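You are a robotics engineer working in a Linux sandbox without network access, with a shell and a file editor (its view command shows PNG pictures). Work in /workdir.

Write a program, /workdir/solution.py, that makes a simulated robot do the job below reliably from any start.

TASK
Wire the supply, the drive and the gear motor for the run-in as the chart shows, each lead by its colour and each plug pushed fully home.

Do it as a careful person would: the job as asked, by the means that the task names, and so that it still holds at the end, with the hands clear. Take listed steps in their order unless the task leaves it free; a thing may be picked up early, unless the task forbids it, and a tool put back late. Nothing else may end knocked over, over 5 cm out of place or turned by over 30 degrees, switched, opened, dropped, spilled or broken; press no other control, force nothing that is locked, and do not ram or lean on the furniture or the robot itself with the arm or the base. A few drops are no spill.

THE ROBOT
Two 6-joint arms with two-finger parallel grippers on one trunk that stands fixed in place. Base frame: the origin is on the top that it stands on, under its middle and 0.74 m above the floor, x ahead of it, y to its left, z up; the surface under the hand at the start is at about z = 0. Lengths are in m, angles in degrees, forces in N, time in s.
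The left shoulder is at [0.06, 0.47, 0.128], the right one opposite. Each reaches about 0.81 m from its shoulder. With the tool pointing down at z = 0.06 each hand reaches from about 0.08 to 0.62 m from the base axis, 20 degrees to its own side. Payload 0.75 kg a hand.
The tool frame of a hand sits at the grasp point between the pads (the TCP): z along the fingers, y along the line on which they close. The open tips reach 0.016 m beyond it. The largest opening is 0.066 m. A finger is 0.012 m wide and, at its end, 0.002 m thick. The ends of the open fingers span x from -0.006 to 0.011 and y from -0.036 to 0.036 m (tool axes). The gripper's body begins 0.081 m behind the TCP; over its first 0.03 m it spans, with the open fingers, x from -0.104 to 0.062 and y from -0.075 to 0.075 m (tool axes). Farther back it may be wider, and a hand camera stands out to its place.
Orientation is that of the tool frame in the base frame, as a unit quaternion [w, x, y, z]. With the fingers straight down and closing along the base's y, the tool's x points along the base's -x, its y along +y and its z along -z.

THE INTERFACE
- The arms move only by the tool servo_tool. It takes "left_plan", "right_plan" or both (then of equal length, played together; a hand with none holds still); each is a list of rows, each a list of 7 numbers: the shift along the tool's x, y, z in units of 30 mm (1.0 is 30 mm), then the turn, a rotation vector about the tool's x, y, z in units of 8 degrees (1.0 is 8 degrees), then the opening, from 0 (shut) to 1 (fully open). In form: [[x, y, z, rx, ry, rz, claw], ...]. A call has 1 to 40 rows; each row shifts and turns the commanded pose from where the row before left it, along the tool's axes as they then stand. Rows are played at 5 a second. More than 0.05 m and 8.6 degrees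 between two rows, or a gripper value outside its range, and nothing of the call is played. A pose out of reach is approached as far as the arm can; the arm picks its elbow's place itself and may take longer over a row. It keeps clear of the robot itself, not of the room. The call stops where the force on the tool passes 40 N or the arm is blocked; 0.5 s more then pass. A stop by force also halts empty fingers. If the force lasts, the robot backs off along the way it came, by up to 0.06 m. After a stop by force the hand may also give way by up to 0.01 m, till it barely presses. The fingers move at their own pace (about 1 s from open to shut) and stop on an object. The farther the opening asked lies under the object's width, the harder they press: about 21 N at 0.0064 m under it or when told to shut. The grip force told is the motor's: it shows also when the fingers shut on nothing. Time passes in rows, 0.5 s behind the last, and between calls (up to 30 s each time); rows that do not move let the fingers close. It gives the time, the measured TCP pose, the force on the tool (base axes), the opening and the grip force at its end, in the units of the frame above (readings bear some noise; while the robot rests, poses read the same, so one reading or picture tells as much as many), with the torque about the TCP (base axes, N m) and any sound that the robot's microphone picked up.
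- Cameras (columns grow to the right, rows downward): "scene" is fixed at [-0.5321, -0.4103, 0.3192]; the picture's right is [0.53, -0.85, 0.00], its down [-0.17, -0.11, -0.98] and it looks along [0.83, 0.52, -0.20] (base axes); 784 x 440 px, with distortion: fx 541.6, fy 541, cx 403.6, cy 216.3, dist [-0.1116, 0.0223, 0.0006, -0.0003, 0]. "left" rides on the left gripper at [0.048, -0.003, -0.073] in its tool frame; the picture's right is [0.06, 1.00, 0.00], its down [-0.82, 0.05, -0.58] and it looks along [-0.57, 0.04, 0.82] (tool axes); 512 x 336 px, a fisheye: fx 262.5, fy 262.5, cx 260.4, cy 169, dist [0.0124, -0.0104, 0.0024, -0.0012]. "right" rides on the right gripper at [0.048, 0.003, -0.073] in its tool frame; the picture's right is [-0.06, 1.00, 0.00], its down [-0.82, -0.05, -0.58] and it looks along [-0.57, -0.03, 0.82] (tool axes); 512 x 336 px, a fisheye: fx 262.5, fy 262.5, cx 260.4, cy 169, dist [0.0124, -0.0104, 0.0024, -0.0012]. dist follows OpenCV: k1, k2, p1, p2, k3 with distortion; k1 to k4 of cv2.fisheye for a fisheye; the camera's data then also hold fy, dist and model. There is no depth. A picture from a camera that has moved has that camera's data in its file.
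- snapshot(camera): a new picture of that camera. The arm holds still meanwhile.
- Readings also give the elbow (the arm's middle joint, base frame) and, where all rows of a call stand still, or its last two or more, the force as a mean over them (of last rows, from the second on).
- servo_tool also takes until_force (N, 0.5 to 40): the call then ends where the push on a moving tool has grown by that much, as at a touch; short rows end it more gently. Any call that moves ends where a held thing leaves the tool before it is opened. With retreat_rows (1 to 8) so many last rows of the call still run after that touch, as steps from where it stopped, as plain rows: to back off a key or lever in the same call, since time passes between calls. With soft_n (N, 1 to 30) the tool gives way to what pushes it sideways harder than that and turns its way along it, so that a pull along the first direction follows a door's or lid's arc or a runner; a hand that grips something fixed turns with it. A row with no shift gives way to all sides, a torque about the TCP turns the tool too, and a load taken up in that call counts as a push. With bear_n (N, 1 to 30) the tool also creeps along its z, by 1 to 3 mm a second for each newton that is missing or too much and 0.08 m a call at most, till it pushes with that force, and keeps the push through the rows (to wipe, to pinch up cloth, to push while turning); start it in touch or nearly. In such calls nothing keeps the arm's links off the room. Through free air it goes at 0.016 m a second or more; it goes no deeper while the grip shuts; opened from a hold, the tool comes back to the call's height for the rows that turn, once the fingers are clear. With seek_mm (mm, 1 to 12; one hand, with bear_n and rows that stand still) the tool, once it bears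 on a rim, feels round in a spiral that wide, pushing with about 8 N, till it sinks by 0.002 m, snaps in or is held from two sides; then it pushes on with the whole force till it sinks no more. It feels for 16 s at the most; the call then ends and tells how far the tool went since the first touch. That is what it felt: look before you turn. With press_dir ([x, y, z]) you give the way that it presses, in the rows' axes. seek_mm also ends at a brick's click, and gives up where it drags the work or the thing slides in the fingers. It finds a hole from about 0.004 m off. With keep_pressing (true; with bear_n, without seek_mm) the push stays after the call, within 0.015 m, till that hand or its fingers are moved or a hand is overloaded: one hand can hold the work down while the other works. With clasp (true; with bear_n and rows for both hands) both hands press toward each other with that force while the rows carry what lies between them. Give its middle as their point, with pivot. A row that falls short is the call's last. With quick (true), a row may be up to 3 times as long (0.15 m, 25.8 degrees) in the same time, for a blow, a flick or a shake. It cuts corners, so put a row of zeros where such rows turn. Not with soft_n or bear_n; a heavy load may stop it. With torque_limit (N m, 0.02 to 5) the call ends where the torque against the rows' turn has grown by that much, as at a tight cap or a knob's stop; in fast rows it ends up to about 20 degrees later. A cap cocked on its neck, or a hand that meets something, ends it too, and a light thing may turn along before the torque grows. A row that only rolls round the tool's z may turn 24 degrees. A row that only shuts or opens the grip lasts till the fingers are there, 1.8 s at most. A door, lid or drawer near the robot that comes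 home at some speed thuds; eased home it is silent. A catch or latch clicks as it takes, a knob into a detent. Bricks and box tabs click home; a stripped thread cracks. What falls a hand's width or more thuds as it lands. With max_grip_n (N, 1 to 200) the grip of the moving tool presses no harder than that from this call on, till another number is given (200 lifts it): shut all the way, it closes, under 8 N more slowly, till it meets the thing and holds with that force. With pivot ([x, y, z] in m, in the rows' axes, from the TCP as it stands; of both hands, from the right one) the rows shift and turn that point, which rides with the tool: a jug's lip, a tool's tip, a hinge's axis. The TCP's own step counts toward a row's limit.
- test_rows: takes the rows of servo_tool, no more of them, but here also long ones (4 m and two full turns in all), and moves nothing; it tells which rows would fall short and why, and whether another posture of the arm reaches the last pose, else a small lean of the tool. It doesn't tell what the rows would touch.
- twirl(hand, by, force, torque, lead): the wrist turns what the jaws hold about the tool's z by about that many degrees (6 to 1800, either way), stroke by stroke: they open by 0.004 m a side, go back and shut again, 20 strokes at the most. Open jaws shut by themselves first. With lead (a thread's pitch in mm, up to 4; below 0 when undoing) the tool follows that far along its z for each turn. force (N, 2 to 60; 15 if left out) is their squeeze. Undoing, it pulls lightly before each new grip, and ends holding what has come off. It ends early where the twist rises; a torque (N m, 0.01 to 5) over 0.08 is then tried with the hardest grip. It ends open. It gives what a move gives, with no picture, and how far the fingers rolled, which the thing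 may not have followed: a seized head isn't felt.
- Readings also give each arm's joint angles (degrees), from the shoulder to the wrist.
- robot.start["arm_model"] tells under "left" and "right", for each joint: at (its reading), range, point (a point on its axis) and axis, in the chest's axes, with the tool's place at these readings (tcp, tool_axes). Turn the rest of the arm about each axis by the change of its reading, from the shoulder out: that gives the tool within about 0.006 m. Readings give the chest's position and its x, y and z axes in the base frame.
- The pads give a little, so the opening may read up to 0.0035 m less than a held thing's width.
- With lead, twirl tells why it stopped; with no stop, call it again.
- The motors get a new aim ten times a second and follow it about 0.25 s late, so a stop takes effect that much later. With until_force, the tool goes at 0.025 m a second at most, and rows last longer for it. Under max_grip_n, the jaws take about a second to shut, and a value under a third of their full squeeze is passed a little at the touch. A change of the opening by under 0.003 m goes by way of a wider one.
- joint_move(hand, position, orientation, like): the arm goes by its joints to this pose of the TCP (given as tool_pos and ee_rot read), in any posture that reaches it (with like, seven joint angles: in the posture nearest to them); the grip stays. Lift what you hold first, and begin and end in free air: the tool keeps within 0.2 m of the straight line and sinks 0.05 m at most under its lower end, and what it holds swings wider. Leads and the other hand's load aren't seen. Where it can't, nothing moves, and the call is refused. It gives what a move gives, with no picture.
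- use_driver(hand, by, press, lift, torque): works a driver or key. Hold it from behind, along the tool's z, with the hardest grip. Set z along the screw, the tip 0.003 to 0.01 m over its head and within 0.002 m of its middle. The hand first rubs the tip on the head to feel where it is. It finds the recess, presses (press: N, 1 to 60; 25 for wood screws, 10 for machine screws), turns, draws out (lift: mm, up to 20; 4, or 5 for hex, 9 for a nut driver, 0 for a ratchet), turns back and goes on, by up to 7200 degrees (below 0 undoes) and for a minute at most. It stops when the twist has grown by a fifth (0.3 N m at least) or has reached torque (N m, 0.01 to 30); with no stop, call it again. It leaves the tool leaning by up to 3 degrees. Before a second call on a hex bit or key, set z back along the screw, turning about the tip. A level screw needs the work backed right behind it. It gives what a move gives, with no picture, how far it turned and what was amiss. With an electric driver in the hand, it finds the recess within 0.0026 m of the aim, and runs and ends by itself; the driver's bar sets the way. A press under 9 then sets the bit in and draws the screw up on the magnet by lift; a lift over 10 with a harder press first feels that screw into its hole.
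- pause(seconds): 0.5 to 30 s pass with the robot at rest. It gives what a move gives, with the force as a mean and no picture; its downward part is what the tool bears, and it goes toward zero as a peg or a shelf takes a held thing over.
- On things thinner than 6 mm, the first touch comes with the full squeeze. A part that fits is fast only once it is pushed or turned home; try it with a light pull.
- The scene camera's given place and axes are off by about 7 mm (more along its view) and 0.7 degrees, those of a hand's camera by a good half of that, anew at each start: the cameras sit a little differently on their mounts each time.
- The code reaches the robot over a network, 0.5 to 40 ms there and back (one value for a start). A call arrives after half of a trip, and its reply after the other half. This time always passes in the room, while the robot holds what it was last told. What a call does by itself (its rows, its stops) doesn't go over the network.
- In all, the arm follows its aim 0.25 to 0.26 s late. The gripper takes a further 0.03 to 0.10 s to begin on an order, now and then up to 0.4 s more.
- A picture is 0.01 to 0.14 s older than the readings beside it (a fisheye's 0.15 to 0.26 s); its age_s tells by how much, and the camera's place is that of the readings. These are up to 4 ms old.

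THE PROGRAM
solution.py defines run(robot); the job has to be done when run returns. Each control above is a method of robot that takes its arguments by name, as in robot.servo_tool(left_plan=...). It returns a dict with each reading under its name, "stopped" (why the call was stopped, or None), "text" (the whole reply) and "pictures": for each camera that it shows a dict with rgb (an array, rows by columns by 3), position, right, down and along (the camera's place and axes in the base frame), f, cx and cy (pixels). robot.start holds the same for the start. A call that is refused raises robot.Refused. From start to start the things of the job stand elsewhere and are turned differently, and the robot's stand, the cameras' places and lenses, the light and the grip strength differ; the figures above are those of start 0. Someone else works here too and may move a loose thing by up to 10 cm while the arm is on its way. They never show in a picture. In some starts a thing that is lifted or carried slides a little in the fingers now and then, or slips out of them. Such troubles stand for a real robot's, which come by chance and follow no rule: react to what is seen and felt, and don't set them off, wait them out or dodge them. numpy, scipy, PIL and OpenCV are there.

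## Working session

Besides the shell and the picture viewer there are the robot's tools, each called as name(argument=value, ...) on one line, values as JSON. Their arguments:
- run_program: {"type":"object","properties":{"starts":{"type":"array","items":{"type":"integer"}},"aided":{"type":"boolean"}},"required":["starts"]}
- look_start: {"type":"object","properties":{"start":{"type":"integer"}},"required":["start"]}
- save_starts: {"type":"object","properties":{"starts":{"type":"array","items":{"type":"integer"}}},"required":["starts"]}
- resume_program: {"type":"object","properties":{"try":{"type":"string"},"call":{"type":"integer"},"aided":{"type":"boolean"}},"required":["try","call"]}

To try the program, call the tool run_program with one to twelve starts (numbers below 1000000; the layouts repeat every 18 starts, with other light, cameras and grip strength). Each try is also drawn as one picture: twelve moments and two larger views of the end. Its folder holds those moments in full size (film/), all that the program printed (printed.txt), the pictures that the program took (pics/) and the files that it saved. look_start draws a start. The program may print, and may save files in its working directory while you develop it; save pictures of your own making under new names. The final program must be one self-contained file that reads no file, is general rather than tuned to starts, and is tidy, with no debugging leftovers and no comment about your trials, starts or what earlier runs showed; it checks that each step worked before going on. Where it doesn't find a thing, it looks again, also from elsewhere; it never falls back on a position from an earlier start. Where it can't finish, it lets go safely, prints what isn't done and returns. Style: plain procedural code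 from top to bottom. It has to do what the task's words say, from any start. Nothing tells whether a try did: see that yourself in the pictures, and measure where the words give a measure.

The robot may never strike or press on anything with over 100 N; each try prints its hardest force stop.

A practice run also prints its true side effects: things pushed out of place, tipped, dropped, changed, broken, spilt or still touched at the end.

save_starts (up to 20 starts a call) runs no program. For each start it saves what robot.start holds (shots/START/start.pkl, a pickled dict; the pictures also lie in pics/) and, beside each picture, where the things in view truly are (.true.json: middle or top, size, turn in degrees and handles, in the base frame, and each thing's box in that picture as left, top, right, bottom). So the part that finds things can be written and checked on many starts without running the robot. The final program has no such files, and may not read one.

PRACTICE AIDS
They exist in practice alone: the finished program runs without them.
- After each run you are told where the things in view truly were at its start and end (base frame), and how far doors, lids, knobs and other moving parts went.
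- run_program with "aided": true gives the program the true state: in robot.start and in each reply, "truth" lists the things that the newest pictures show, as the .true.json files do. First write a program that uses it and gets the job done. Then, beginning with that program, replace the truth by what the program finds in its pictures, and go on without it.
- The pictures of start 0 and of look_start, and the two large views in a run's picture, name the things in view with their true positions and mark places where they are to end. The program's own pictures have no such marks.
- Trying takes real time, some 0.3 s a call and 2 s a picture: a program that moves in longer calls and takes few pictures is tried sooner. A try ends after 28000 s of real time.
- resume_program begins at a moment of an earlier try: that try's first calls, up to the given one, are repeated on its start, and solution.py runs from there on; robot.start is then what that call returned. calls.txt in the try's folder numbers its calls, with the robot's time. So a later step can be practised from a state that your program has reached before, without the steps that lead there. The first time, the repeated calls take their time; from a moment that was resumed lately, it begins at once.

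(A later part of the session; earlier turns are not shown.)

run_program(starts=[0,1,3,5], aided=true)

```text
start 0: the program ran to its end; ended at 498 s after 286 calls; force stops 0; side effects: none; picture: runs/021_start0/film.png
truly, at the start (base frame, m): red lead middle [0.143, 0.141, 0.003]; red plug middle [0.181, 0.318, 0.008], turned -11.0 degrees; red plug middle [0.112, -0.037, 0.008], turned 176.0 degrees; black lead middle [0.174, 0.03, 0.003]; black plug middle [0.19, 0.207, 0.008], turned -12.0 degrees; black plug middle [0.183, -0.149, 0.008], turned -175.0 degrees; orange lead middle [0.082, -0.028, 0.007]; orange plug middle [0.082, 0.145, 0.008], turned -176.0 degrees; orange plug middle [0.027, -0.196, 0.008], turned 172.0 degrees; green lead middle [0.073, -0.065, 0.003]; green plug middle [0.046, 0.112, 0.008], turned 8.0 degrees; green plug middle [0.097, -0.241, 0.008], turned -178.0 degrees; wiring chart middle [0.516, -0.015, 0.142], turned -109.0 degrees
truly, at the end (base frame, m): red lead middle [0.149, 0.179, 0.025]; red plug middle [0.222, 0.29, 0.048], turned -90.0 degrees; red plug middle [0.222, 0.072, 0.048], turned -89.0 degrees; black lead middle [0.174, 0.089, 0.033]; black plug middle [0.221, 0.19, 0.048], turned 40.0 degrees; black plug middle [0.222, 0.02, 0.048], turned -90.0 degrees; orange lead middle [0.189, -0.157, 0.038]; orange plug middle [0.22, -0.036, 0.048], turned 179.0 degrees; orange plug middle [0.219, -0.22, 0.047], turned -90.0 degrees; green lead middle [0.14, -0.172, 0.025]; green plug middle [0.221, -0.092, 0.048], turned -90.0 degrees; green plug middle [0.221, -0.278, 0.048], turned -90.0 degrees
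4] == LEAD green ['-', '0 V', '+', '24 V', 'MOTOR', 'motor POWER'] {'red': 0, 'black': 0, 'orange': 0, 'green': 2}
[214] GRIP right green ENCODER body [-0.188  0.119] 98 swing/pitch/roll -10 14 5 open 0.034 cost 3.7
[218] close fit 0.96 [-0.4  0.1  0. ] 0.2
[221] shut 0.0152 [-0.7 -0.4 -0.3]
checkpoint 223
[225]    held 0.94 [ 11.7   0.1 -15.7] [ 0.7 14.3  1.4]
[225]    tip [-27.6   0.5  -0.5] off [-0.1 -0.1 -0.1]
[229]    push 2 [1.4 0.3 0.2] [-2.7 -6.7  0.7] [0. 0. 0.]
[230]    push 5 [2.5 0.1 0.4] [-3.5 -4.5  0.8] [0. 0. 0.]
[231]    push 8 [3.7 0.6 0.1] [-6.  -5.1  3.3] [ 0.  -0.1 -0.4]
[232]    push 12 [6.4 0.5 0.1] [-6.6 -1.1  6.5] [ 0.  -0.5 -0.6]
[233]    push 16 [ 7.5  0.7 -0.2] [-9.4 -9.7  4.4] [ 0.  -0.8 -0.8]
[234]    push 20 [ 7.9  1.1 -0.4] [-12.1 -10.5   5.6] [ 0.  -1.4 -0.9]
   !! call 235 None [('heard', 'snap')]
[235]    push 24 [12.1  0.9 -0.5] [-12.9  -6.8   5.8] [ 0.  -2.2 -0.9]
[236]    seat [12.1  1.1 -0.6] [-15.4 -13.5   6.5]
[240]    home? ENCODER 0.92 [0.1 0.4 0.1] [ 2.8 -0.4 -1. ]
checkpoint 239
[240] == LEAD green ['-', '0 V', '+', '24 V', 'MOTOR', 'motor POWER', 'ENCODER'] {'red': 0, 'black': 0, 'orange': 0, 'green': 2}
[242] survey right -0.14 0.25 -20 [(array([-0.138, -0.233]), -87, np.float64(1.0))]
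[242] GRIP right green motor ENCODER body [-0.138 -0.233] -87 swing/pitch/roll 10 19 -5 open 0.034 cost 1.8
[246] close fit 0.99 [ 0.  -0.7  0. ] -0.2
[249] shut 0.0149 [-0.6 -1.2 -0.6]
checkpoint 257
[257] == LEAD green ['-', '0 V', '+', '24 V', 'MOTOR', 'motor POWER', 'ENCODER'] {'red': 0, 'black': 0, 'orange': 0, 'green': 3}
[259] survey right -0.11 0.21 0 [(array([-0.12 , -0.272]), -87, np.float64(1.0))]
[259] GRIP right green motor ENCODER body [-0.12  -0.272] -87 swing/pitch/roll 0 27 0 open 0.031 cost 0.4
[263] close fit 0.95 [-0.1  0.   0. ] -0.4
[266] shut 0.0149 [-0.1 -0.1 -0.5]
checkpoint 268
[270]    held 0.93 [ 10.5  -0.3 -18.6] [-0.9 27.  -0.1]
[270]    tip [-28.2  -0.8  -1.4] off [ 0.3 -0.3  0.1]
[276]    push 2 [ 2.1 -0.3 -0.3] [-4.6 -5.7  0.9] [0. 0. 0.]
[277]    push 5 [ 4.4  0.1 -0.3] [-4.5 -5.9  3.2] [0. 0. 0.]
[278]    push 9 [ 7.3  0.2 -0.5] [-9.  -4.3  3.7] [ 0.  -0.1  0.2]
[279]    push 13 [ 8.9  0.  -0.4] [-12.1  -8.1   4.1] [ 0.  -0.2  0.5]
   !! call 280 None [('heard', 'snap')]
[280]    push 17 [13.   0.2 -0.6] [-14.5  -8.8   5. ] [ 0.  -0.2  0.6]
[281]    seat [16.9  0.7 -3.3] [-25.5  -8.4   7.9]
[285]    home? motor ENCODER 0.98 [-1.  -0.1  0.1] [ 3.8 -0.4 -0.8]
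cpu 51 s, robot time 498.4, calls 286

start 1: the program ran to its end; ended at 764 s after 473 calls; force stops 6, the hardest at 47 N; side effects: none; picture: runs/021_start1/film.png
truly, at the start (base frame, m): red lead middle [0.087, -0.011, 0.003]; red plug middle [0.064, 0.168, 0.008], turned 8.0 degrees; red plug middle [0.111, -0.189, 0.008], turned -173.0 degrees; black lead middle [0.19, -0.056, 0.003]; black plug middle [0.187, 0.123, 0.008], turned 0.0 degrees; black plug middle [0.194, -0.234, 0.008], turned 180.0 degrees; orange lead middle [0.135, -0.107, 0.003]; orange plug middle [0.141, 0.07, 0.008], turned -2.0 degrees; orange plug middle [0.13, -0.285, 0.008], turned 178.0 degrees; green lead middle [0.18, -0.176, 0.004]; green plug middle [0.218, -0.001, 0.008], turned -14.0 degrees; green plug middle [0.153, -0.353, 0.008], turned 172.0 degrees; wiring chart middle [0.491, -0.075, 0.142], turned -107.0 degrees
truly, at the end (base frame, m): red lead middle [0.156, 0.116, 0.061]; red plug middle [0.222, 0.239, 0.048], turned 91.0 degrees; red plug middle [0.222, 0.022, 0.048], turned -90.0 degrees; black lead middle [0.154, 0.016, 0.044]; black plug middle [0.219, 0.139, 0.048], turned -89.0 degrees; black plug middle [0.22, -0.03, 0.048], turned -90.0 degrees; orange lead middle [0.15, -0.027, 0.06]; orange plug middle [0.219, -0.085, 0.048], turned -91.0 degrees; orange plug middle [0.145, -0.097, 0.017], turned -154.0 degrees; green lead middle [0.131, -0.206, 0.02]; green plug middle [0.15, -0.055, 0.05], turned -71.0 degrees; green plug middle [0.221, -0.327, 0.048], turned -92.0 degrees
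    seat [13.   0.1 -1.3] [-20.1  20.7   9.6]
[425]    home? + 1.0 [-0.4  0.4  0. ] [-0.5 -0.2  0.2]
checkpoint 424
[425] == LEAD red ['motor ENCODER', '0 V', '-', 'motor POWER', 'MOTOR', '+'] {'red': 0, 'black': 0, 'orange': 2, 'green': 5}
[427] survey left -0.14 0.25 -20 [(array([-0.154,  0.227]), 88, np.float64(1.0))]
[427] GRIP left red 24 V body [-0.154  0.227] 88 swing/pitch/roll 0 19 11 open 0.031 cost 0.5
[431] close fit 1.0 [ 0.  -0.1  0. ] 0.0
[434] shut 0.0148 [-1.1  0.4  0.5]
checkpoint 436
[438]    held 0.91 [ 10.4   0.3 -17.9] [ 0.5 18.9  0.1]
[438]    tip [-28.4   2.3  -0.7] off [-0.  -0.7 -0.5]
[444]    push 2 [2.6 1.1 0.1] [-2.7  5.3 -1. ] [0. 0. 0.]
[445]    push 5 [ 4.2  1.  -0.1] [-5.7  9.   1.5] [ 0.  -0.7 -0.1]
[446]    push 9 [ 7.9  1.2 -0.4] [-7.6  9.1  3.4] [ 0.  -1.2 -0. ]
[447]    push 13 [ 9.3  0.9 -0.9] [-11.5  10.2   4.7] [ 0.  -1.8  0.1]
[448]    push 17 [11.7  0.9 -1.2] [-12.1   8.8   2.4] [ 0.  -2.2  0.6]
   !! call 449 None [('heard', 'snap')]
[449]    push 21 [13.9  0.7 -1.1] [-16.8  12.    6.7] [ 0.  -2.6  1.1]
[450]    seat [14.9  1.1 -2.3] [-27.2  15.6  11.6]
[454]    home? 24 V 0.96 [-0.3 -0.1  0. ] [-0.  -0.1  0.8]
checkpoint 453
[454] == LEAD green ['motor ENCODER', '0 V', '-', 'motor POWER', 'MOTOR', '+', '24 V'] {'red': 0, 'black': 0, 'orange': 2, 'green': 5}
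[454] GRIP right green ENCODER body [-0.107  0.04 ] 108 swing/pitch/roll 0 19 0 open 0.024 cost 2.4
[459] close fit 0.59 [0.7 1.  0. ] 0.4
[462] shut 0.0149 [ 1.5 -0.1  0.3]
   !! call 464 stopped in row 10 (right hand): the force on the tool passed its limit at 41 N (the readings are from after the stop); the commanded pose is now the measured one []
   !! call 465 stopped in row 5 (right hand): the force on the tool passed its limit at 47 N (the readings are from after the stop); the commanded pose is now the measured one []
checkpoint 465
   !! call 467 stopped in row 6 (right hand): the force on the tool passed its limit at 40 N (the readings are from after the stop); the commanded pose is now the measured one []
   !! call 468 stopped in row 4 (right hand): the force on the tool passed its limit at 40 N (the readings are from after the stop); the commanded pose is now the measured one []
   !! call 469 stopped in row 4 (right hand): the force on the tool passed its limit at 45 N (the readings are from after the stop); the commanded pose is now the measured one []
Not done: the green lead is not plugged into ENCODER.
cpu 79 s, robot time 764.0, calls 473

start 3: the program ran to its end; ended at 682 s after 403 calls; force stops 0; side effects: none; picture: runs/021_start3/film.png
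truly, at the start (base frame, m): red lead middle [0.125, 0.109, 0.003]; red plug middle [0.134, 0.289, 0.008], turned -3.0 degrees; red plug middle [0.116, -0.071, 0.008], turned 177.0 degrees; black lead middle [0.175, 0.018, 0.003]; black plug middle [0.175, 0.198, 0.008], turned 0.0 degrees; black plug middle [0.178, -0.161, 0.008], turned 175.0 degrees; orange lead middle [0.156, -0.173, 0.004]; orange plug middle [0.212, -0.007, 0.008], turned -24.0 degrees; orange plug middle [0.126, -0.348, 0.008], turned 170.0 degrees; green lead middle [0.057, -0.086, 0.003]; green plug middle [0.057, 0.094, 0.008], turned 0.0 degrees; green plug middle [0.057, -0.265, 0.008], turned -180.0 degrees; wiring chart middle [0.529, -0.017, 0.142], turned -92.0 degrees
truly, at the end (base frame, m): red lead middle [0.142, 0.135, 0.033]; red plug middle [0.222, 0.24, 0.048], turned -90.0 degrees; red plug middle [0.222, 0.022, 0.048], turned -90.0 degrees; black lead middle [0.158, 0.029, 0.021]; black plug middle [0.222, 0.14, 0.048], turned -90.0 degrees; black plug middle [0.222, -0.03, 0.048], turned -90.0 degrees; orange lead middle [0.152, -0.153, 0.023]; orange plug middle [0.219, -0.085, 0.048], turned -93.0 degrees; orange plug middle [0.219, -0.27, 0.047], turned -91.0 degrees; green lead middle [0.135, -0.227, 0.029]; green plug middle [0.222, -0.142, 0.048], turned -90.0 degrees; green plug middle [0.221, -0.328, 0.047], turned -90.0 degrees
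ached as far as the arm can', "row 5 (row 5: the arm would meet the robot's body; short by 0.008 m and 2.0 degrees)")]
checkpoint 341
[341] == LEAD green ['motor POWER', 'MOTOR', '-', '0 V', '24 V', '+', 'motor ENCODER'] {'red': 0, 'black': 0, 'orange': 1, 'green': 2}
[341] GRIP right green ENCODER body [-0.164  0.017] 98 swing/pitch/roll 0 19 5 open 0.024 cost 2.3
[346] close fit 0.95 [-1.   0.3  0. ] 1.6
   !! call 347 None [('right hand out of reach, approached as far as the arm can', "row 2 (row 2: the arm would meet the robot's body; short by 0.004 m and 0.0 degrees)")]
checkpoint 351
[351] == LEAD green ['motor POWER', 'MOTOR', '-', '0 V', '24 V', '+', 'motor ENCODER'] {'red': 0, 'black': 0, 'orange': 1, 'green': 3}
[351] GRIP right green ENCODER body [-0.165  0.017] 98 swing/pitch/roll 10 14 11 open 0.034 cost 3.7
[355] close fit 0.99 [-0.4 -0.   0. ] 0.7
   !! call 356 None [('right hand out of reach, approached as far as the arm can', "row 3 (row 3: the arm would meet the robot's body; short by 0.006 m and 1.0 degrees)")]
checkpoint 360
[360] == LEAD green ['motor POWER', 'MOTOR', '-', '0 V', '24 V', '+', 'motor ENCODER'] {'red': 0, 'black': 0, 'orange': 1, 'green': 4}
[360] GRIP right green None cable [-0.16 -0.02] 90 swing/pitch/roll 0 0 0 open 0.020 cost 3.4
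[366] shut 0.0022 [-0.4 -0.5 -0.7]
[367] lay down at [-0.1189 -0.0309  0.0157] [81.8036  0.      0.    ]
checkpoint 372
[372] == LEAD green ['motor POWER', 'MOTOR', '-', '0 V', '24 V', '+', 'motor ENCODER'] {'red': 0, 'black': 0, 'orange': 1, 'green': 5}
[374] survey right -0.11 0.06 0 [(array([-0.114,  0.   ]), 81, np.float64(0.93))]
[374] GRIP right green ENCODER body [-0.114  0.   ] 81 swing/pitch/roll 0 19 0 open 0.031 cost 0.0
[378] close fit 1.0 [0.4 0.4 0. ] 0.0
[381] shut 0.0148 [-0.3  0.3 -1.5]
checkpoint 383
[385]    held 0.92 [ 10.9  -0.1 -15.2] [ 0.2 19.2 -0.4]
[385]    tip [-27.1  -0.4  -1.4] off [-0.4 -0.2 -0.5]
[392]    push 2 [ 1.5  0.5 -0.1] [-3.8 -9.   1.9] [0. 0. 0.]
[393]    push 5 [ 2.5  0.1 -0. ] [-5.5 -9.   4. ] [0. 0. 0.]
[394]    push 8 [ 5.1 -0.  -0.1] [-5.1 -9.2  3.7] [0. 0. 0.]
[395]    push 12 [ 7.1 -0.  -0.1] [-9.3 -9.8  4. ] [ 0.  -0.1 -0. ]
[396]    push 16 [ 8.   0.1 -0.2] [-11.6 -10.9   5.8] [ 0. -0. -0.]
   !! call 397 None [('heard', 'snap')]
[397]    push 20 [11.4  0.1 -0.5] [-11.9 -10.7   7.9] [ 0.  0. -0.]
[398]    seat [13.   0.  -0.8] [-19.2 -14.1  10.2]
[402]    home? ENCODER 0.87 [0.8 0.2 0. ] [-0.6 -0.2 -0.4]
cpu 65 s, robot time 681.6, calls 403

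start 5: the program ran to its end; ended at 744 s after 377 calls; force stops 0; side effects: none; picture: runs/021_start5/film.png
truly, at the start (base frame, m): red lead middle [0.144, 0.083, 0.004]; red plug middle [0.14, 0.257, 0.008], turned -7.0 degrees; red plug middle [0.101, -0.078, 0.008], turned 148.0 degrees; black lead middle [0.188, -0.071, 0.003]; black plug middle [0.183, 0.108, 0.008], turned 2.0 degrees; black plug middle [0.194, -0.251, 0.008], turned -178.0 degrees; orange lead middle [0.147, -0.022, 0.007]; orange plug middle [0.209, 0.134, 0.011], turned -39.0 degrees; orange plug middle [0.133, -0.197, 0.008], turned 179.0 degrees; green lead middle [0.052, -0.025, 0.003]; green plug middle [0.042, 0.154, 0.008], turned 3.0 degrees; green plug middle [0.062, -0.205, 0.008], turned -177.0 degrees; wiring chart middle [0.44, -0.035, 0.142], turned -104.0 degrees
truly, at the end (base frame, m): red lead middle [0.142, 0.137, 0.035]; red plug middle [0.222, 0.24, 0.048], turned -89.0 degrees; red plug middle [0.222, 0.022, 0.048], turned -90.0 degrees; black lead middle [0.139, 0.032, 0.051]; black plug middle [0.222, 0.14, 0.048], turned 91.0 degrees; black plug middle [0.222, -0.031, 0.048], turned 92.0 degrees; orange lead middle [0.188, -0.128, 0.046]; orange plug middle [0.219, -0.084, 0.048], turned -94.0 degrees; orange plug middle [0.219, -0.267, 0.048], turned -88.0 degrees; green lead middle [0.143, -0.219, 0.022]; green plug middle [0.221, -0.142, 0.048], turned -90.0 degrees; green plug middle [0.221, -0.328, 0.047], turned -91.0 degrees
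 home? + 1.0 [ 0.3 -0.1  0. ] [-0.1 -0.1 -0.9]
checkpoint 305
[306] == LEAD green ['MOTOR', 'motor POWER', '0 V', '-', '24 V', '+'] {'red': 1, 'black': 2, 'orange': 1, 'green': 1}
[306] GRIP right green ENCODER body [-0.192  0.211] 97 swing/pitch/roll 0 19 0 open 0.031 cost 2.5
[310] close fit 0.99 [0.5 0.2 0. ] -0.5
[313] shut 0.015 [-0.3  0.1 -0.8]
checkpoint 315
[317]    held 0.9 [ 11.   -0.3 -16. ] [-0.2 19.1 -0.2]
[317]    tip [-27.   -0.5   0.6] off [-0.1  0.  -0. ]
[321]    push 2 [ 1.5 -0.4  0.3] [-1.5 -4.   0.9] [0. 0. 0.]
[322]    push 5 [ 2.8 -0.1 -0.2] [-6.1 -6.9  1.8] [0. 0. 0.]
[323]    push 8 [ 5.3 -0.   0.1] [-5.6 -8.4  4.6] [0.  0.1 0.1]
[324]    push 12 [ 6.8  0.  -0.2] [ -9.4 -10.7   6.7] [ 0.   0.1 -0.1]
[325]    push 16 [ 7.3  0.2 -0.3] [-12.8 -11.    7.7] [ 0.   0.1 -0.1]
   !! call 326 None [('heard', 'snap')]
[326]    push 20 [11.8  0.5 -0.7] [-12.3 -10.3  10. ] [ 0.  -0.2 -0.2]
[327]    seat [12.1  0.6 -1.1] [-20.3 -16.   12. ]
[331]    home? ENCODER 0.79 [0.2 0.  0. ] [-0.1 -0.1 -0.9]
checkpoint 330
[331] == LEAD green ['MOTOR', 'motor POWER', '0 V', '-', '24 V', '+', 'ENCODER'] {'red': 1, 'black': 2, 'orange': 1, 'green': 1}
[333] survey right -0.13 0.1 -20 [(array([-0.175, -0.145]), -83, np.float64(0.98))]
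[333] GRIP right green motor ENCODER body [-0.175 -0.145] -83 swing/pitch/roll 0 19 -5 open 0.031 cost 0.4
[337] close fit 0.84 [0.3 0.3 0. ] -0.7
[340] shut 0.0151 [-0.2 -0.5 -0.6]
checkpoint 348
[348] == LEAD green ['MOTOR', 'motor POWER', '0 V', '-', '24 V', '+', 'ENCODER'] {'red': 1, 'black': 2, 'orange': 1, 'green': 2}
[350] survey right -0.11 0.06 0 [(array([-0.121, -0.154]), -57, np.float64(0.96))]
[350] GRIP right green motor ENCODER body [-0.121 -0.154] -57 swing/pitch/roll 0 27 0 open 0.031 cost 0.4
[354] close fit 0.84 [ 0.3 -0.5  0. ] -0.6
[357] shut 0.0151 [ 1.1 -1.5 -1.6]
checkpoint 359
[361]    held 0.94 [  9.4   0.1 -16.7] [ 0.7 27.4  1.6]
[361]    tip [-27.7   0.1  -0.3] off [-0.1  0.   0. ]
[367]    push 2 [ 2.4 -0.2 -0.4] [-3.3 -3.   1.2] [0. 0. 0.]
[368]    push 5 [ 4.4  0.3 -0.5] [-5.3 -5.9  1.6] [0. 0. 0.]
[369]    push 9 [ 7.1 -0.2 -0.5] [-8.1 -4.8  3.1] [ 0.  -0.3  0.3]
[370]    push 13 [10.2  0.1 -0.5] [-11.1  -4.6   5.7] [ 0.  -0.2  0.5]
   !! call 371 None [('heard', 'snap')]
[371]    push 17 [12.8  0.2 -0.7] [-19.7  -6.2  11.5] [ 0.  -0.4  0.7]
[372]    seat [17.2  0.1 -3.9] [-34.3  -7.2  12.4]
[376]    home? motor ENCODER 0.82 [-0.7  0.   0.2] [-1.  -0.6 -1.2]
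cpu 73 s, robot time 743.6, calls 377
```

```bash
cd /workdir; ls; ls runs | tail -20; wc -l src/*.py; cat src/a_base.py src/b_bench.py
```

```text
dev
pics
runs
shots
solution.py
src
start0
v
008_start0
008_start3
009_start0
009_start3
009_start5
010_start0
011_start0
012_start0
013_start0
014_start0
015_start0
016_start0
017_start0
018_start0
019_start0
020_start0
021_start0
021_start1
021_start3
021_start5
  218 src/a_base.py
   59 src/b_bench.py
  122 src/c_move.py
  175 src/d_calib.py
   98 src/e_plug.py
  162 src/f_route.py
   69 src/g_start.py
  178 src/h_find.py
  232 src/i_pick.py
  138 src/j_insert.py
   78 src/k_run.py
 1529 total
"""Wire the supply, the drive and the gear motor with the four coloured leads.

Lengths are in metres and angles in degrees.  The bench frame has its origin on the bench under the middle of the
drive's face, x into the faces, y to the left along them and z up.  A pose is a pair (position, rotation matrix).
"""
import itertools

import cv2
import numpy as np
from scipy import ndimage
from scipy.spatial.transform import Rotation

HANDS = ("left", "right")
SIDE = {"left": 1.0, "right": -1.0}
COLOURS = ("red", "black", "orange", "green")

# The three faces stand in one plane; each socket is a coloured disc at this place along it.
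SOCKETS = {
    "24 V": ("red", 0.299), "12 V": ("red", 0.249), "0 V": ("black", 0.199),
    "+": ("red", 0.081), "-": ("black", 0.029), "MOTOR": ("orange", -0.027), "ENCODER": ("green", -0.083),
    "motor POWER": ("orange", -0.211), "motor ENCODER": ("green", -0.269),
}
SOCKET_HEIGHT = 0.048
DISC_RADIUS = 0.0135

# The arm: shoulder, elbow offset, link lengths and joint ranges.
SHOULDER = np.array([0.06, 0.47, 0.1283])
ELBOW = np.array([0.05956, 0.0, 0.3])
FOREARM = 0.3
HAND_LENGTH = 0.2
JOINT_LOW = np.array([-172.0, -100.0, 8.0, -120.0, 12.0, -172.5])
JOINT_HIGH = np.array([172.0, 67.0, 174.0, 120.0, 122.0, 172.5])
FULL_OPENING = 0.066
TIP_REACH = 0.016


# ---------------------------------------------------------------- geometry

def unit(v):
    v = np.asarray(v, float)
    return v / (np.linalg.norm(v, axis=-1, keepdims=True) + 1e-12)


def wrap(angle):
    return (angle + 180.0) % 360.0 - 180.0


def ramp(value, zero, one):
    return np.clip((value - zero) / (one - zero), 0.0, 1.0)


def rot_x(angle):
    c, s = np.cos(np.radians(angle)), np.sin(np.radians(angle))
    return np.array([[1, 0, 0], [0, c, -s], [0, s, c]])


def rot_y(angle):
    c, s = np.cos(np.radians(angle)), np.sin(np.radians(angle))
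    return np.array([[c, 0, s], [0, 1, 0], [-s, 0, c]])


def rot_z(angle):
    c, s = np.cos(np.radians(angle)), np.sin(np.radians(angle))
    return np.array([[c, -s, 0], [s, c, 0], [0, 0, 1]])


def turn(vector):
    return cv2.Rodrigues(np.radians(np.asarray(vector, float)))[0]


def turn_of(matrix):
    return Rotation.from_matrix(matrix).as_rotvec(degrees=True)


def rolled(pose, angle):
    return pose[0], pose[1] @ rot_x(angle)


def compose(outer, inner):
    return outer[0] + outer[1] @ inner[0], outer[1] @ inner[1]


def moved(pose, shift):
    return pose[0] + shift, pose[1]


def invert(pose):
    return -pose[1].T @ pose[0], pose[1].T


def apply(pose, points):
    return np.asarray(points, float) @ pose[1].T + pose[0]


def tool_axes(heading, pitch=0.0, roll=0.0):
    """Fingers down with the camera looking toward the heading; pitch leans the fingertips that way."""
    return rot_z(heading) @ rot_y(-pitch) @ rot_x(roll) @ rot_y(180)


def tool_angles(axes):
    heading, pitch, roll = Rotation.from_matrix(axes @ rot_y(180)).as_euler("ZYX", degrees=True)
    return np.array([heading, -pitch, roll])


def least_squares(residual, start, centre, spread, rounds=4):
    """Robust Gauss-Newton fit of residuals (in standard deviations) with a normal prior on the parameters."""
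    x = np.array(start, float)
    for done in range(rounds):
        error = residual(x)
        slope = np.array([(residual(x + step) - error) / 1e-3 for step in np.diag(spread) * 1e-3]).T
        scale = max(2.0, 2.0 * np.median(abs(error))) if len(error) else 1.0
        weighted = slope / (1.0 + (error / scale) ** 2)[:, None] if done else slope
        x -= spread * np.linalg.solve(weighted.T @ slope + np.eye(len(x)), weighted.T @ error + (x - centre) / spread)
    return x


# ---------------------------------------------------------------- kinematics

def shoulder(hand):
    return SHOULDER * [1, SIDE[hand], 1]


def arm_chain(hand, q):
    """Elbow, wrist and tool pose at these joint angles."""
    upper = rot_z(-SIDE[hand] * q[0]) @ rot_y(q[1])
    fore = upper @ rot_y(q[2] - 90)
    axes = fore @ rot_x(-SIDE[hand] * q[3]) @ rot_y(q[4]) @ rot_x(-SIDE[hand] * q[5]) @ rot_y(90)
    elbow = shoulder(hand) + upper @ ELBOW
    wrist = elbow + FOREARM * fore[:, 0]
    return elbow, wrist, (wrist + HAND_LENGTH * axes[:, 2], axes)


def forward(hand, q):
    return arm_chain(hand, q)[2]


def inverse(hand, pose):
    """Joint angles (elbow up) for a tool pose, or None beyond the arm's length."""
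    to_wrist = pose[0] - HAND_LENGTH * pose[1][:, 2] - shoulder(hand)
    out, span, upper = np.hypot(*to_wrist[:2]), np.linalg.norm(to_wrist), np.linalg.norm(ELBOW)
    if not 0.05 < span < upper + FOREARM - 1e-4:
        return None
    swing = np.degrees(np.arctan2(to_wrist[1], to_wrist[0]))
    rise = np.arctan2(to_wrist[2], out) + np.arccos((upper ** 2 + span ** 2 - FOREARM ** 2) / (2 * upper * span))
    lean = 90 - np.degrees(rise + np.arctan2(ELBOW[0], ELBOW[2]))
    droop = np.degrees(np.arctan2(upper * np.sin(rise) - to_wrist[2], out - upper * np.cos(rise)))
    m = (rot_z(swing) @ rot_y(droop)).T @ pose[1] @ rot_y(-90)
    twist, bend, roll = np.degrees([np.arctan2(m[1, 0], -m[2, 0]), np.arccos(np.clip(m[0, 0], -1, 1)),
                                    np.arctan2(m[0, 1], m[0, 2])])
    return np.array([-SIDE[hand] * swing, lean, droop - lean + 90, -SIDE[hand] * twist, bend, -SIDE[hand] * roll])


def jacobian(hand, q):
    """Shift (m) and turn (degrees) of the tool for a degree of each joint."""
    p, axes = forward(hand, q)
    poses = [forward(hand, q + step) for step in np.eye(6) * 1e-3]
    return np.array([np.r_[a - p, turn_of(b @ axes.T)] for a, b in poses]).T / 1e-3


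# ---------------------------------------------------------------- pictures

def given_camera(picture):
    u, _, vt = np.linalg.svd(np.array([picture["right"], picture["down"], picture["along"]]).T)
    return np.array(picture["position"], float), u @ vt


def lens(picture, slope):
    """Distance from the picture's middle, in focal lengths, of a ray this many radians off the axis."""
    k = picture["dist"]
    if picture["model"] == "fisheye":
        return slope * np.polyval([k[3], k[2], k[1], k[0], 1.0], slope ** 2)
    r = np.tan(np.minimum(slope, 1.0))
    return r * np.polyval([k[4], k[1], k[0], 1.0], r ** 2)


def project(picture, points):
    """Pixels of points given in the camera's frame."""
    across = np.hypot(points[..., 0], points[..., 1]) + 1e-12
    scale = lens(picture, np.arctan2(across, points[..., 2])) / across
    return points[..., :2] * scale[..., None] * [picture["f"], picture["fy"]] + [picture["cx"], picture["cy"]]


def rays(picture, pixels):
    flat = (np.asarray(pixels, float) - [picture["cx"], picture["cy"]]) / [picture["f"], picture["fy"]]
    slopes = np.linspace(0, 1.5 if picture["model"] == "fisheye" else 1.0, 600)
    slope = np.interp(np.linalg.norm(flat, axis=-1), lens(picture, slopes), slopes)[..., None]
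    return np.concatenate([unit(flat) * np.sin(slope), np.cos(slope)], axis=-1)


def on_level(picture, camera, pixels, height):
    ray = rays(picture, pixels) @ camera[1].T
    return camera[0] + ray * ((height - camera[0][2]) / np.minimum(ray[..., 2:], -1e-3))


def sample(image, pixels):
    if image.ndim == 3:
        return np.stack([sample(image[..., k], pixels) for k in range(image.shape[2])], axis=-1)
    return ndimage.map_coordinates(image, [pixels[..., 1], pixels[..., 0]], output=float, order=1, mode="nearest")


def inside(picture, pixels, margin):
    rows, columns = picture["rgb"].shape[:2]
    return np.all((pixels >= margin) & (pixels <= [columns - 1 - margin, rows - 1 - margin]), axis=-1)


def likeness(rgb, colour):
    """How much (0 to 1) each colour value looks like the named colour."""
    r, g, b = np.moveaxis(np.asarray(rgb, np.float32), -1, 0)
    hue = (g - b) / (np.maximum(r - np.minimum(g, b), 0) + 5)
    if colour == "red":
        return ramp((r - np.maximum(g, b)) / (r + 10), 0.2, 0.42) * ramp(hue, 0.24, 0.14)
    if colour == "orange":
        return ramp((r - b) / (r + 10), 0.3, 0.5) * ramp(hue, 0.15, 0.25) * ramp(hue, 0.62, 0.52)
    if colour == "green":
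        return ramp((g - r) / (g + 10), 0.22, 0.38) * ramp((g - b) / (g + 10), 0.04, 0.18)
    if colour == "blue":
        return ramp((b - r) / (b + 10), 0.17, 0.3) * ramp((b - g) / (b + 10), 0.0, 0.1)
    return ramp(np.maximum(np.maximum(r, g), b), 70, 40)


# ---------------------------------------------------------------- finding the sockets

def socket_place(name):
    return np.array([0.0, SOCKETS[name][1], SOCKET_HEIGHT])


def bench_pose(place):
    return np.array([place[0], place[1], 0.0]), rot_z(place[2])


def blobs(picture, colour):
    """Middles of the small compact patches of a colour."""
    mask = ndimage.binary_fill_holes(likeness(picture["rgb"], colour) > 0.4).astype(np.uint8)
    _, _, stats, middles = cv2.connectedComponentsWithStats(mask)
    size, longest = stats[:, cv2.CC_STAT_AREA], stats[:, 2:4].max(axis=1)
    return middles[(size >= 6) & (longest < 60) & (size > 0.15 * longest ** 2)]


def find_bench(picture):
    """Rough (x, y, turn) of the row of sockets from one picture, or None."""
    camera = given_camera(picture)
    names = [name for name in SOCKETS if SOCKETS[name][0] != "black"]
    places = np.array([socket_place(name) for name in names])
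    pixels = {colour: blobs(picture, colour) for colour in ("red", "orange", "green")}
    seen = []
    for k, name in enumerate(names):
        for pixel in pixels[SOCKETS[name][0]]:
            spot = on_level(picture, camera, pixel, SOCKET_HEIGHT)
            if np.hypot(*spot[:2]) < 0.9:
                seen.append((k, pixel, spot))
    best = (3.0, None)
    for (i, _, a), (j, _, b) in itertools.combinations(seen, 2):
        apart = places[i, 1] - places[j, 1]
        if apart < 0.1 or abs(np.linalg.norm(a - b) / apart - 1) > 0.15:
            continue
        along = (a - b) / apart
        expected = project(picture, apply(invert(camera), a + np.outer(places[:, 1] - places[i, 1], along)))
        matches = {}
        for k, pixel, _ in seen:
            miss = np.linalg.norm(pixel - expected[k]) / picture["f"] * np.linalg.norm(a - camera[0])
            if miss < matches.get(k, (0.009,))[0]:
                matches[k] = (miss, pixel)
        score = sum(1 - 0.5 * miss / 0.009 for miss, _ in matches.values())
        place = np.r_[(a - places[i, 1] * along)[:2], np.degrees(np.arctan2(-along[0], along[1]))]
        if score > best[0] and apply(invert(bench_pose(place)), camera[0])[0] < -0.03:
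            best = (score, place, matches)
    if best[1] is None:
        return None
    _, place, matches = best

    def residual(x):
        view = camera[0] + x[3:6], turn(x[6:]) @ camera[1]
        expected = project(picture, apply(compose(invert(view), bench_pose(x)), places[list(matches)]))
        return (expected - [pixel for _, pixel in matches.values()]).ravel()

    start = np.r_[place, np.zeros(6)]
    return least_squares(residual, start, start, np.r_[0.1, 0.1, 10, [0.005] * 3, [0.7] * 3])[:3]
```

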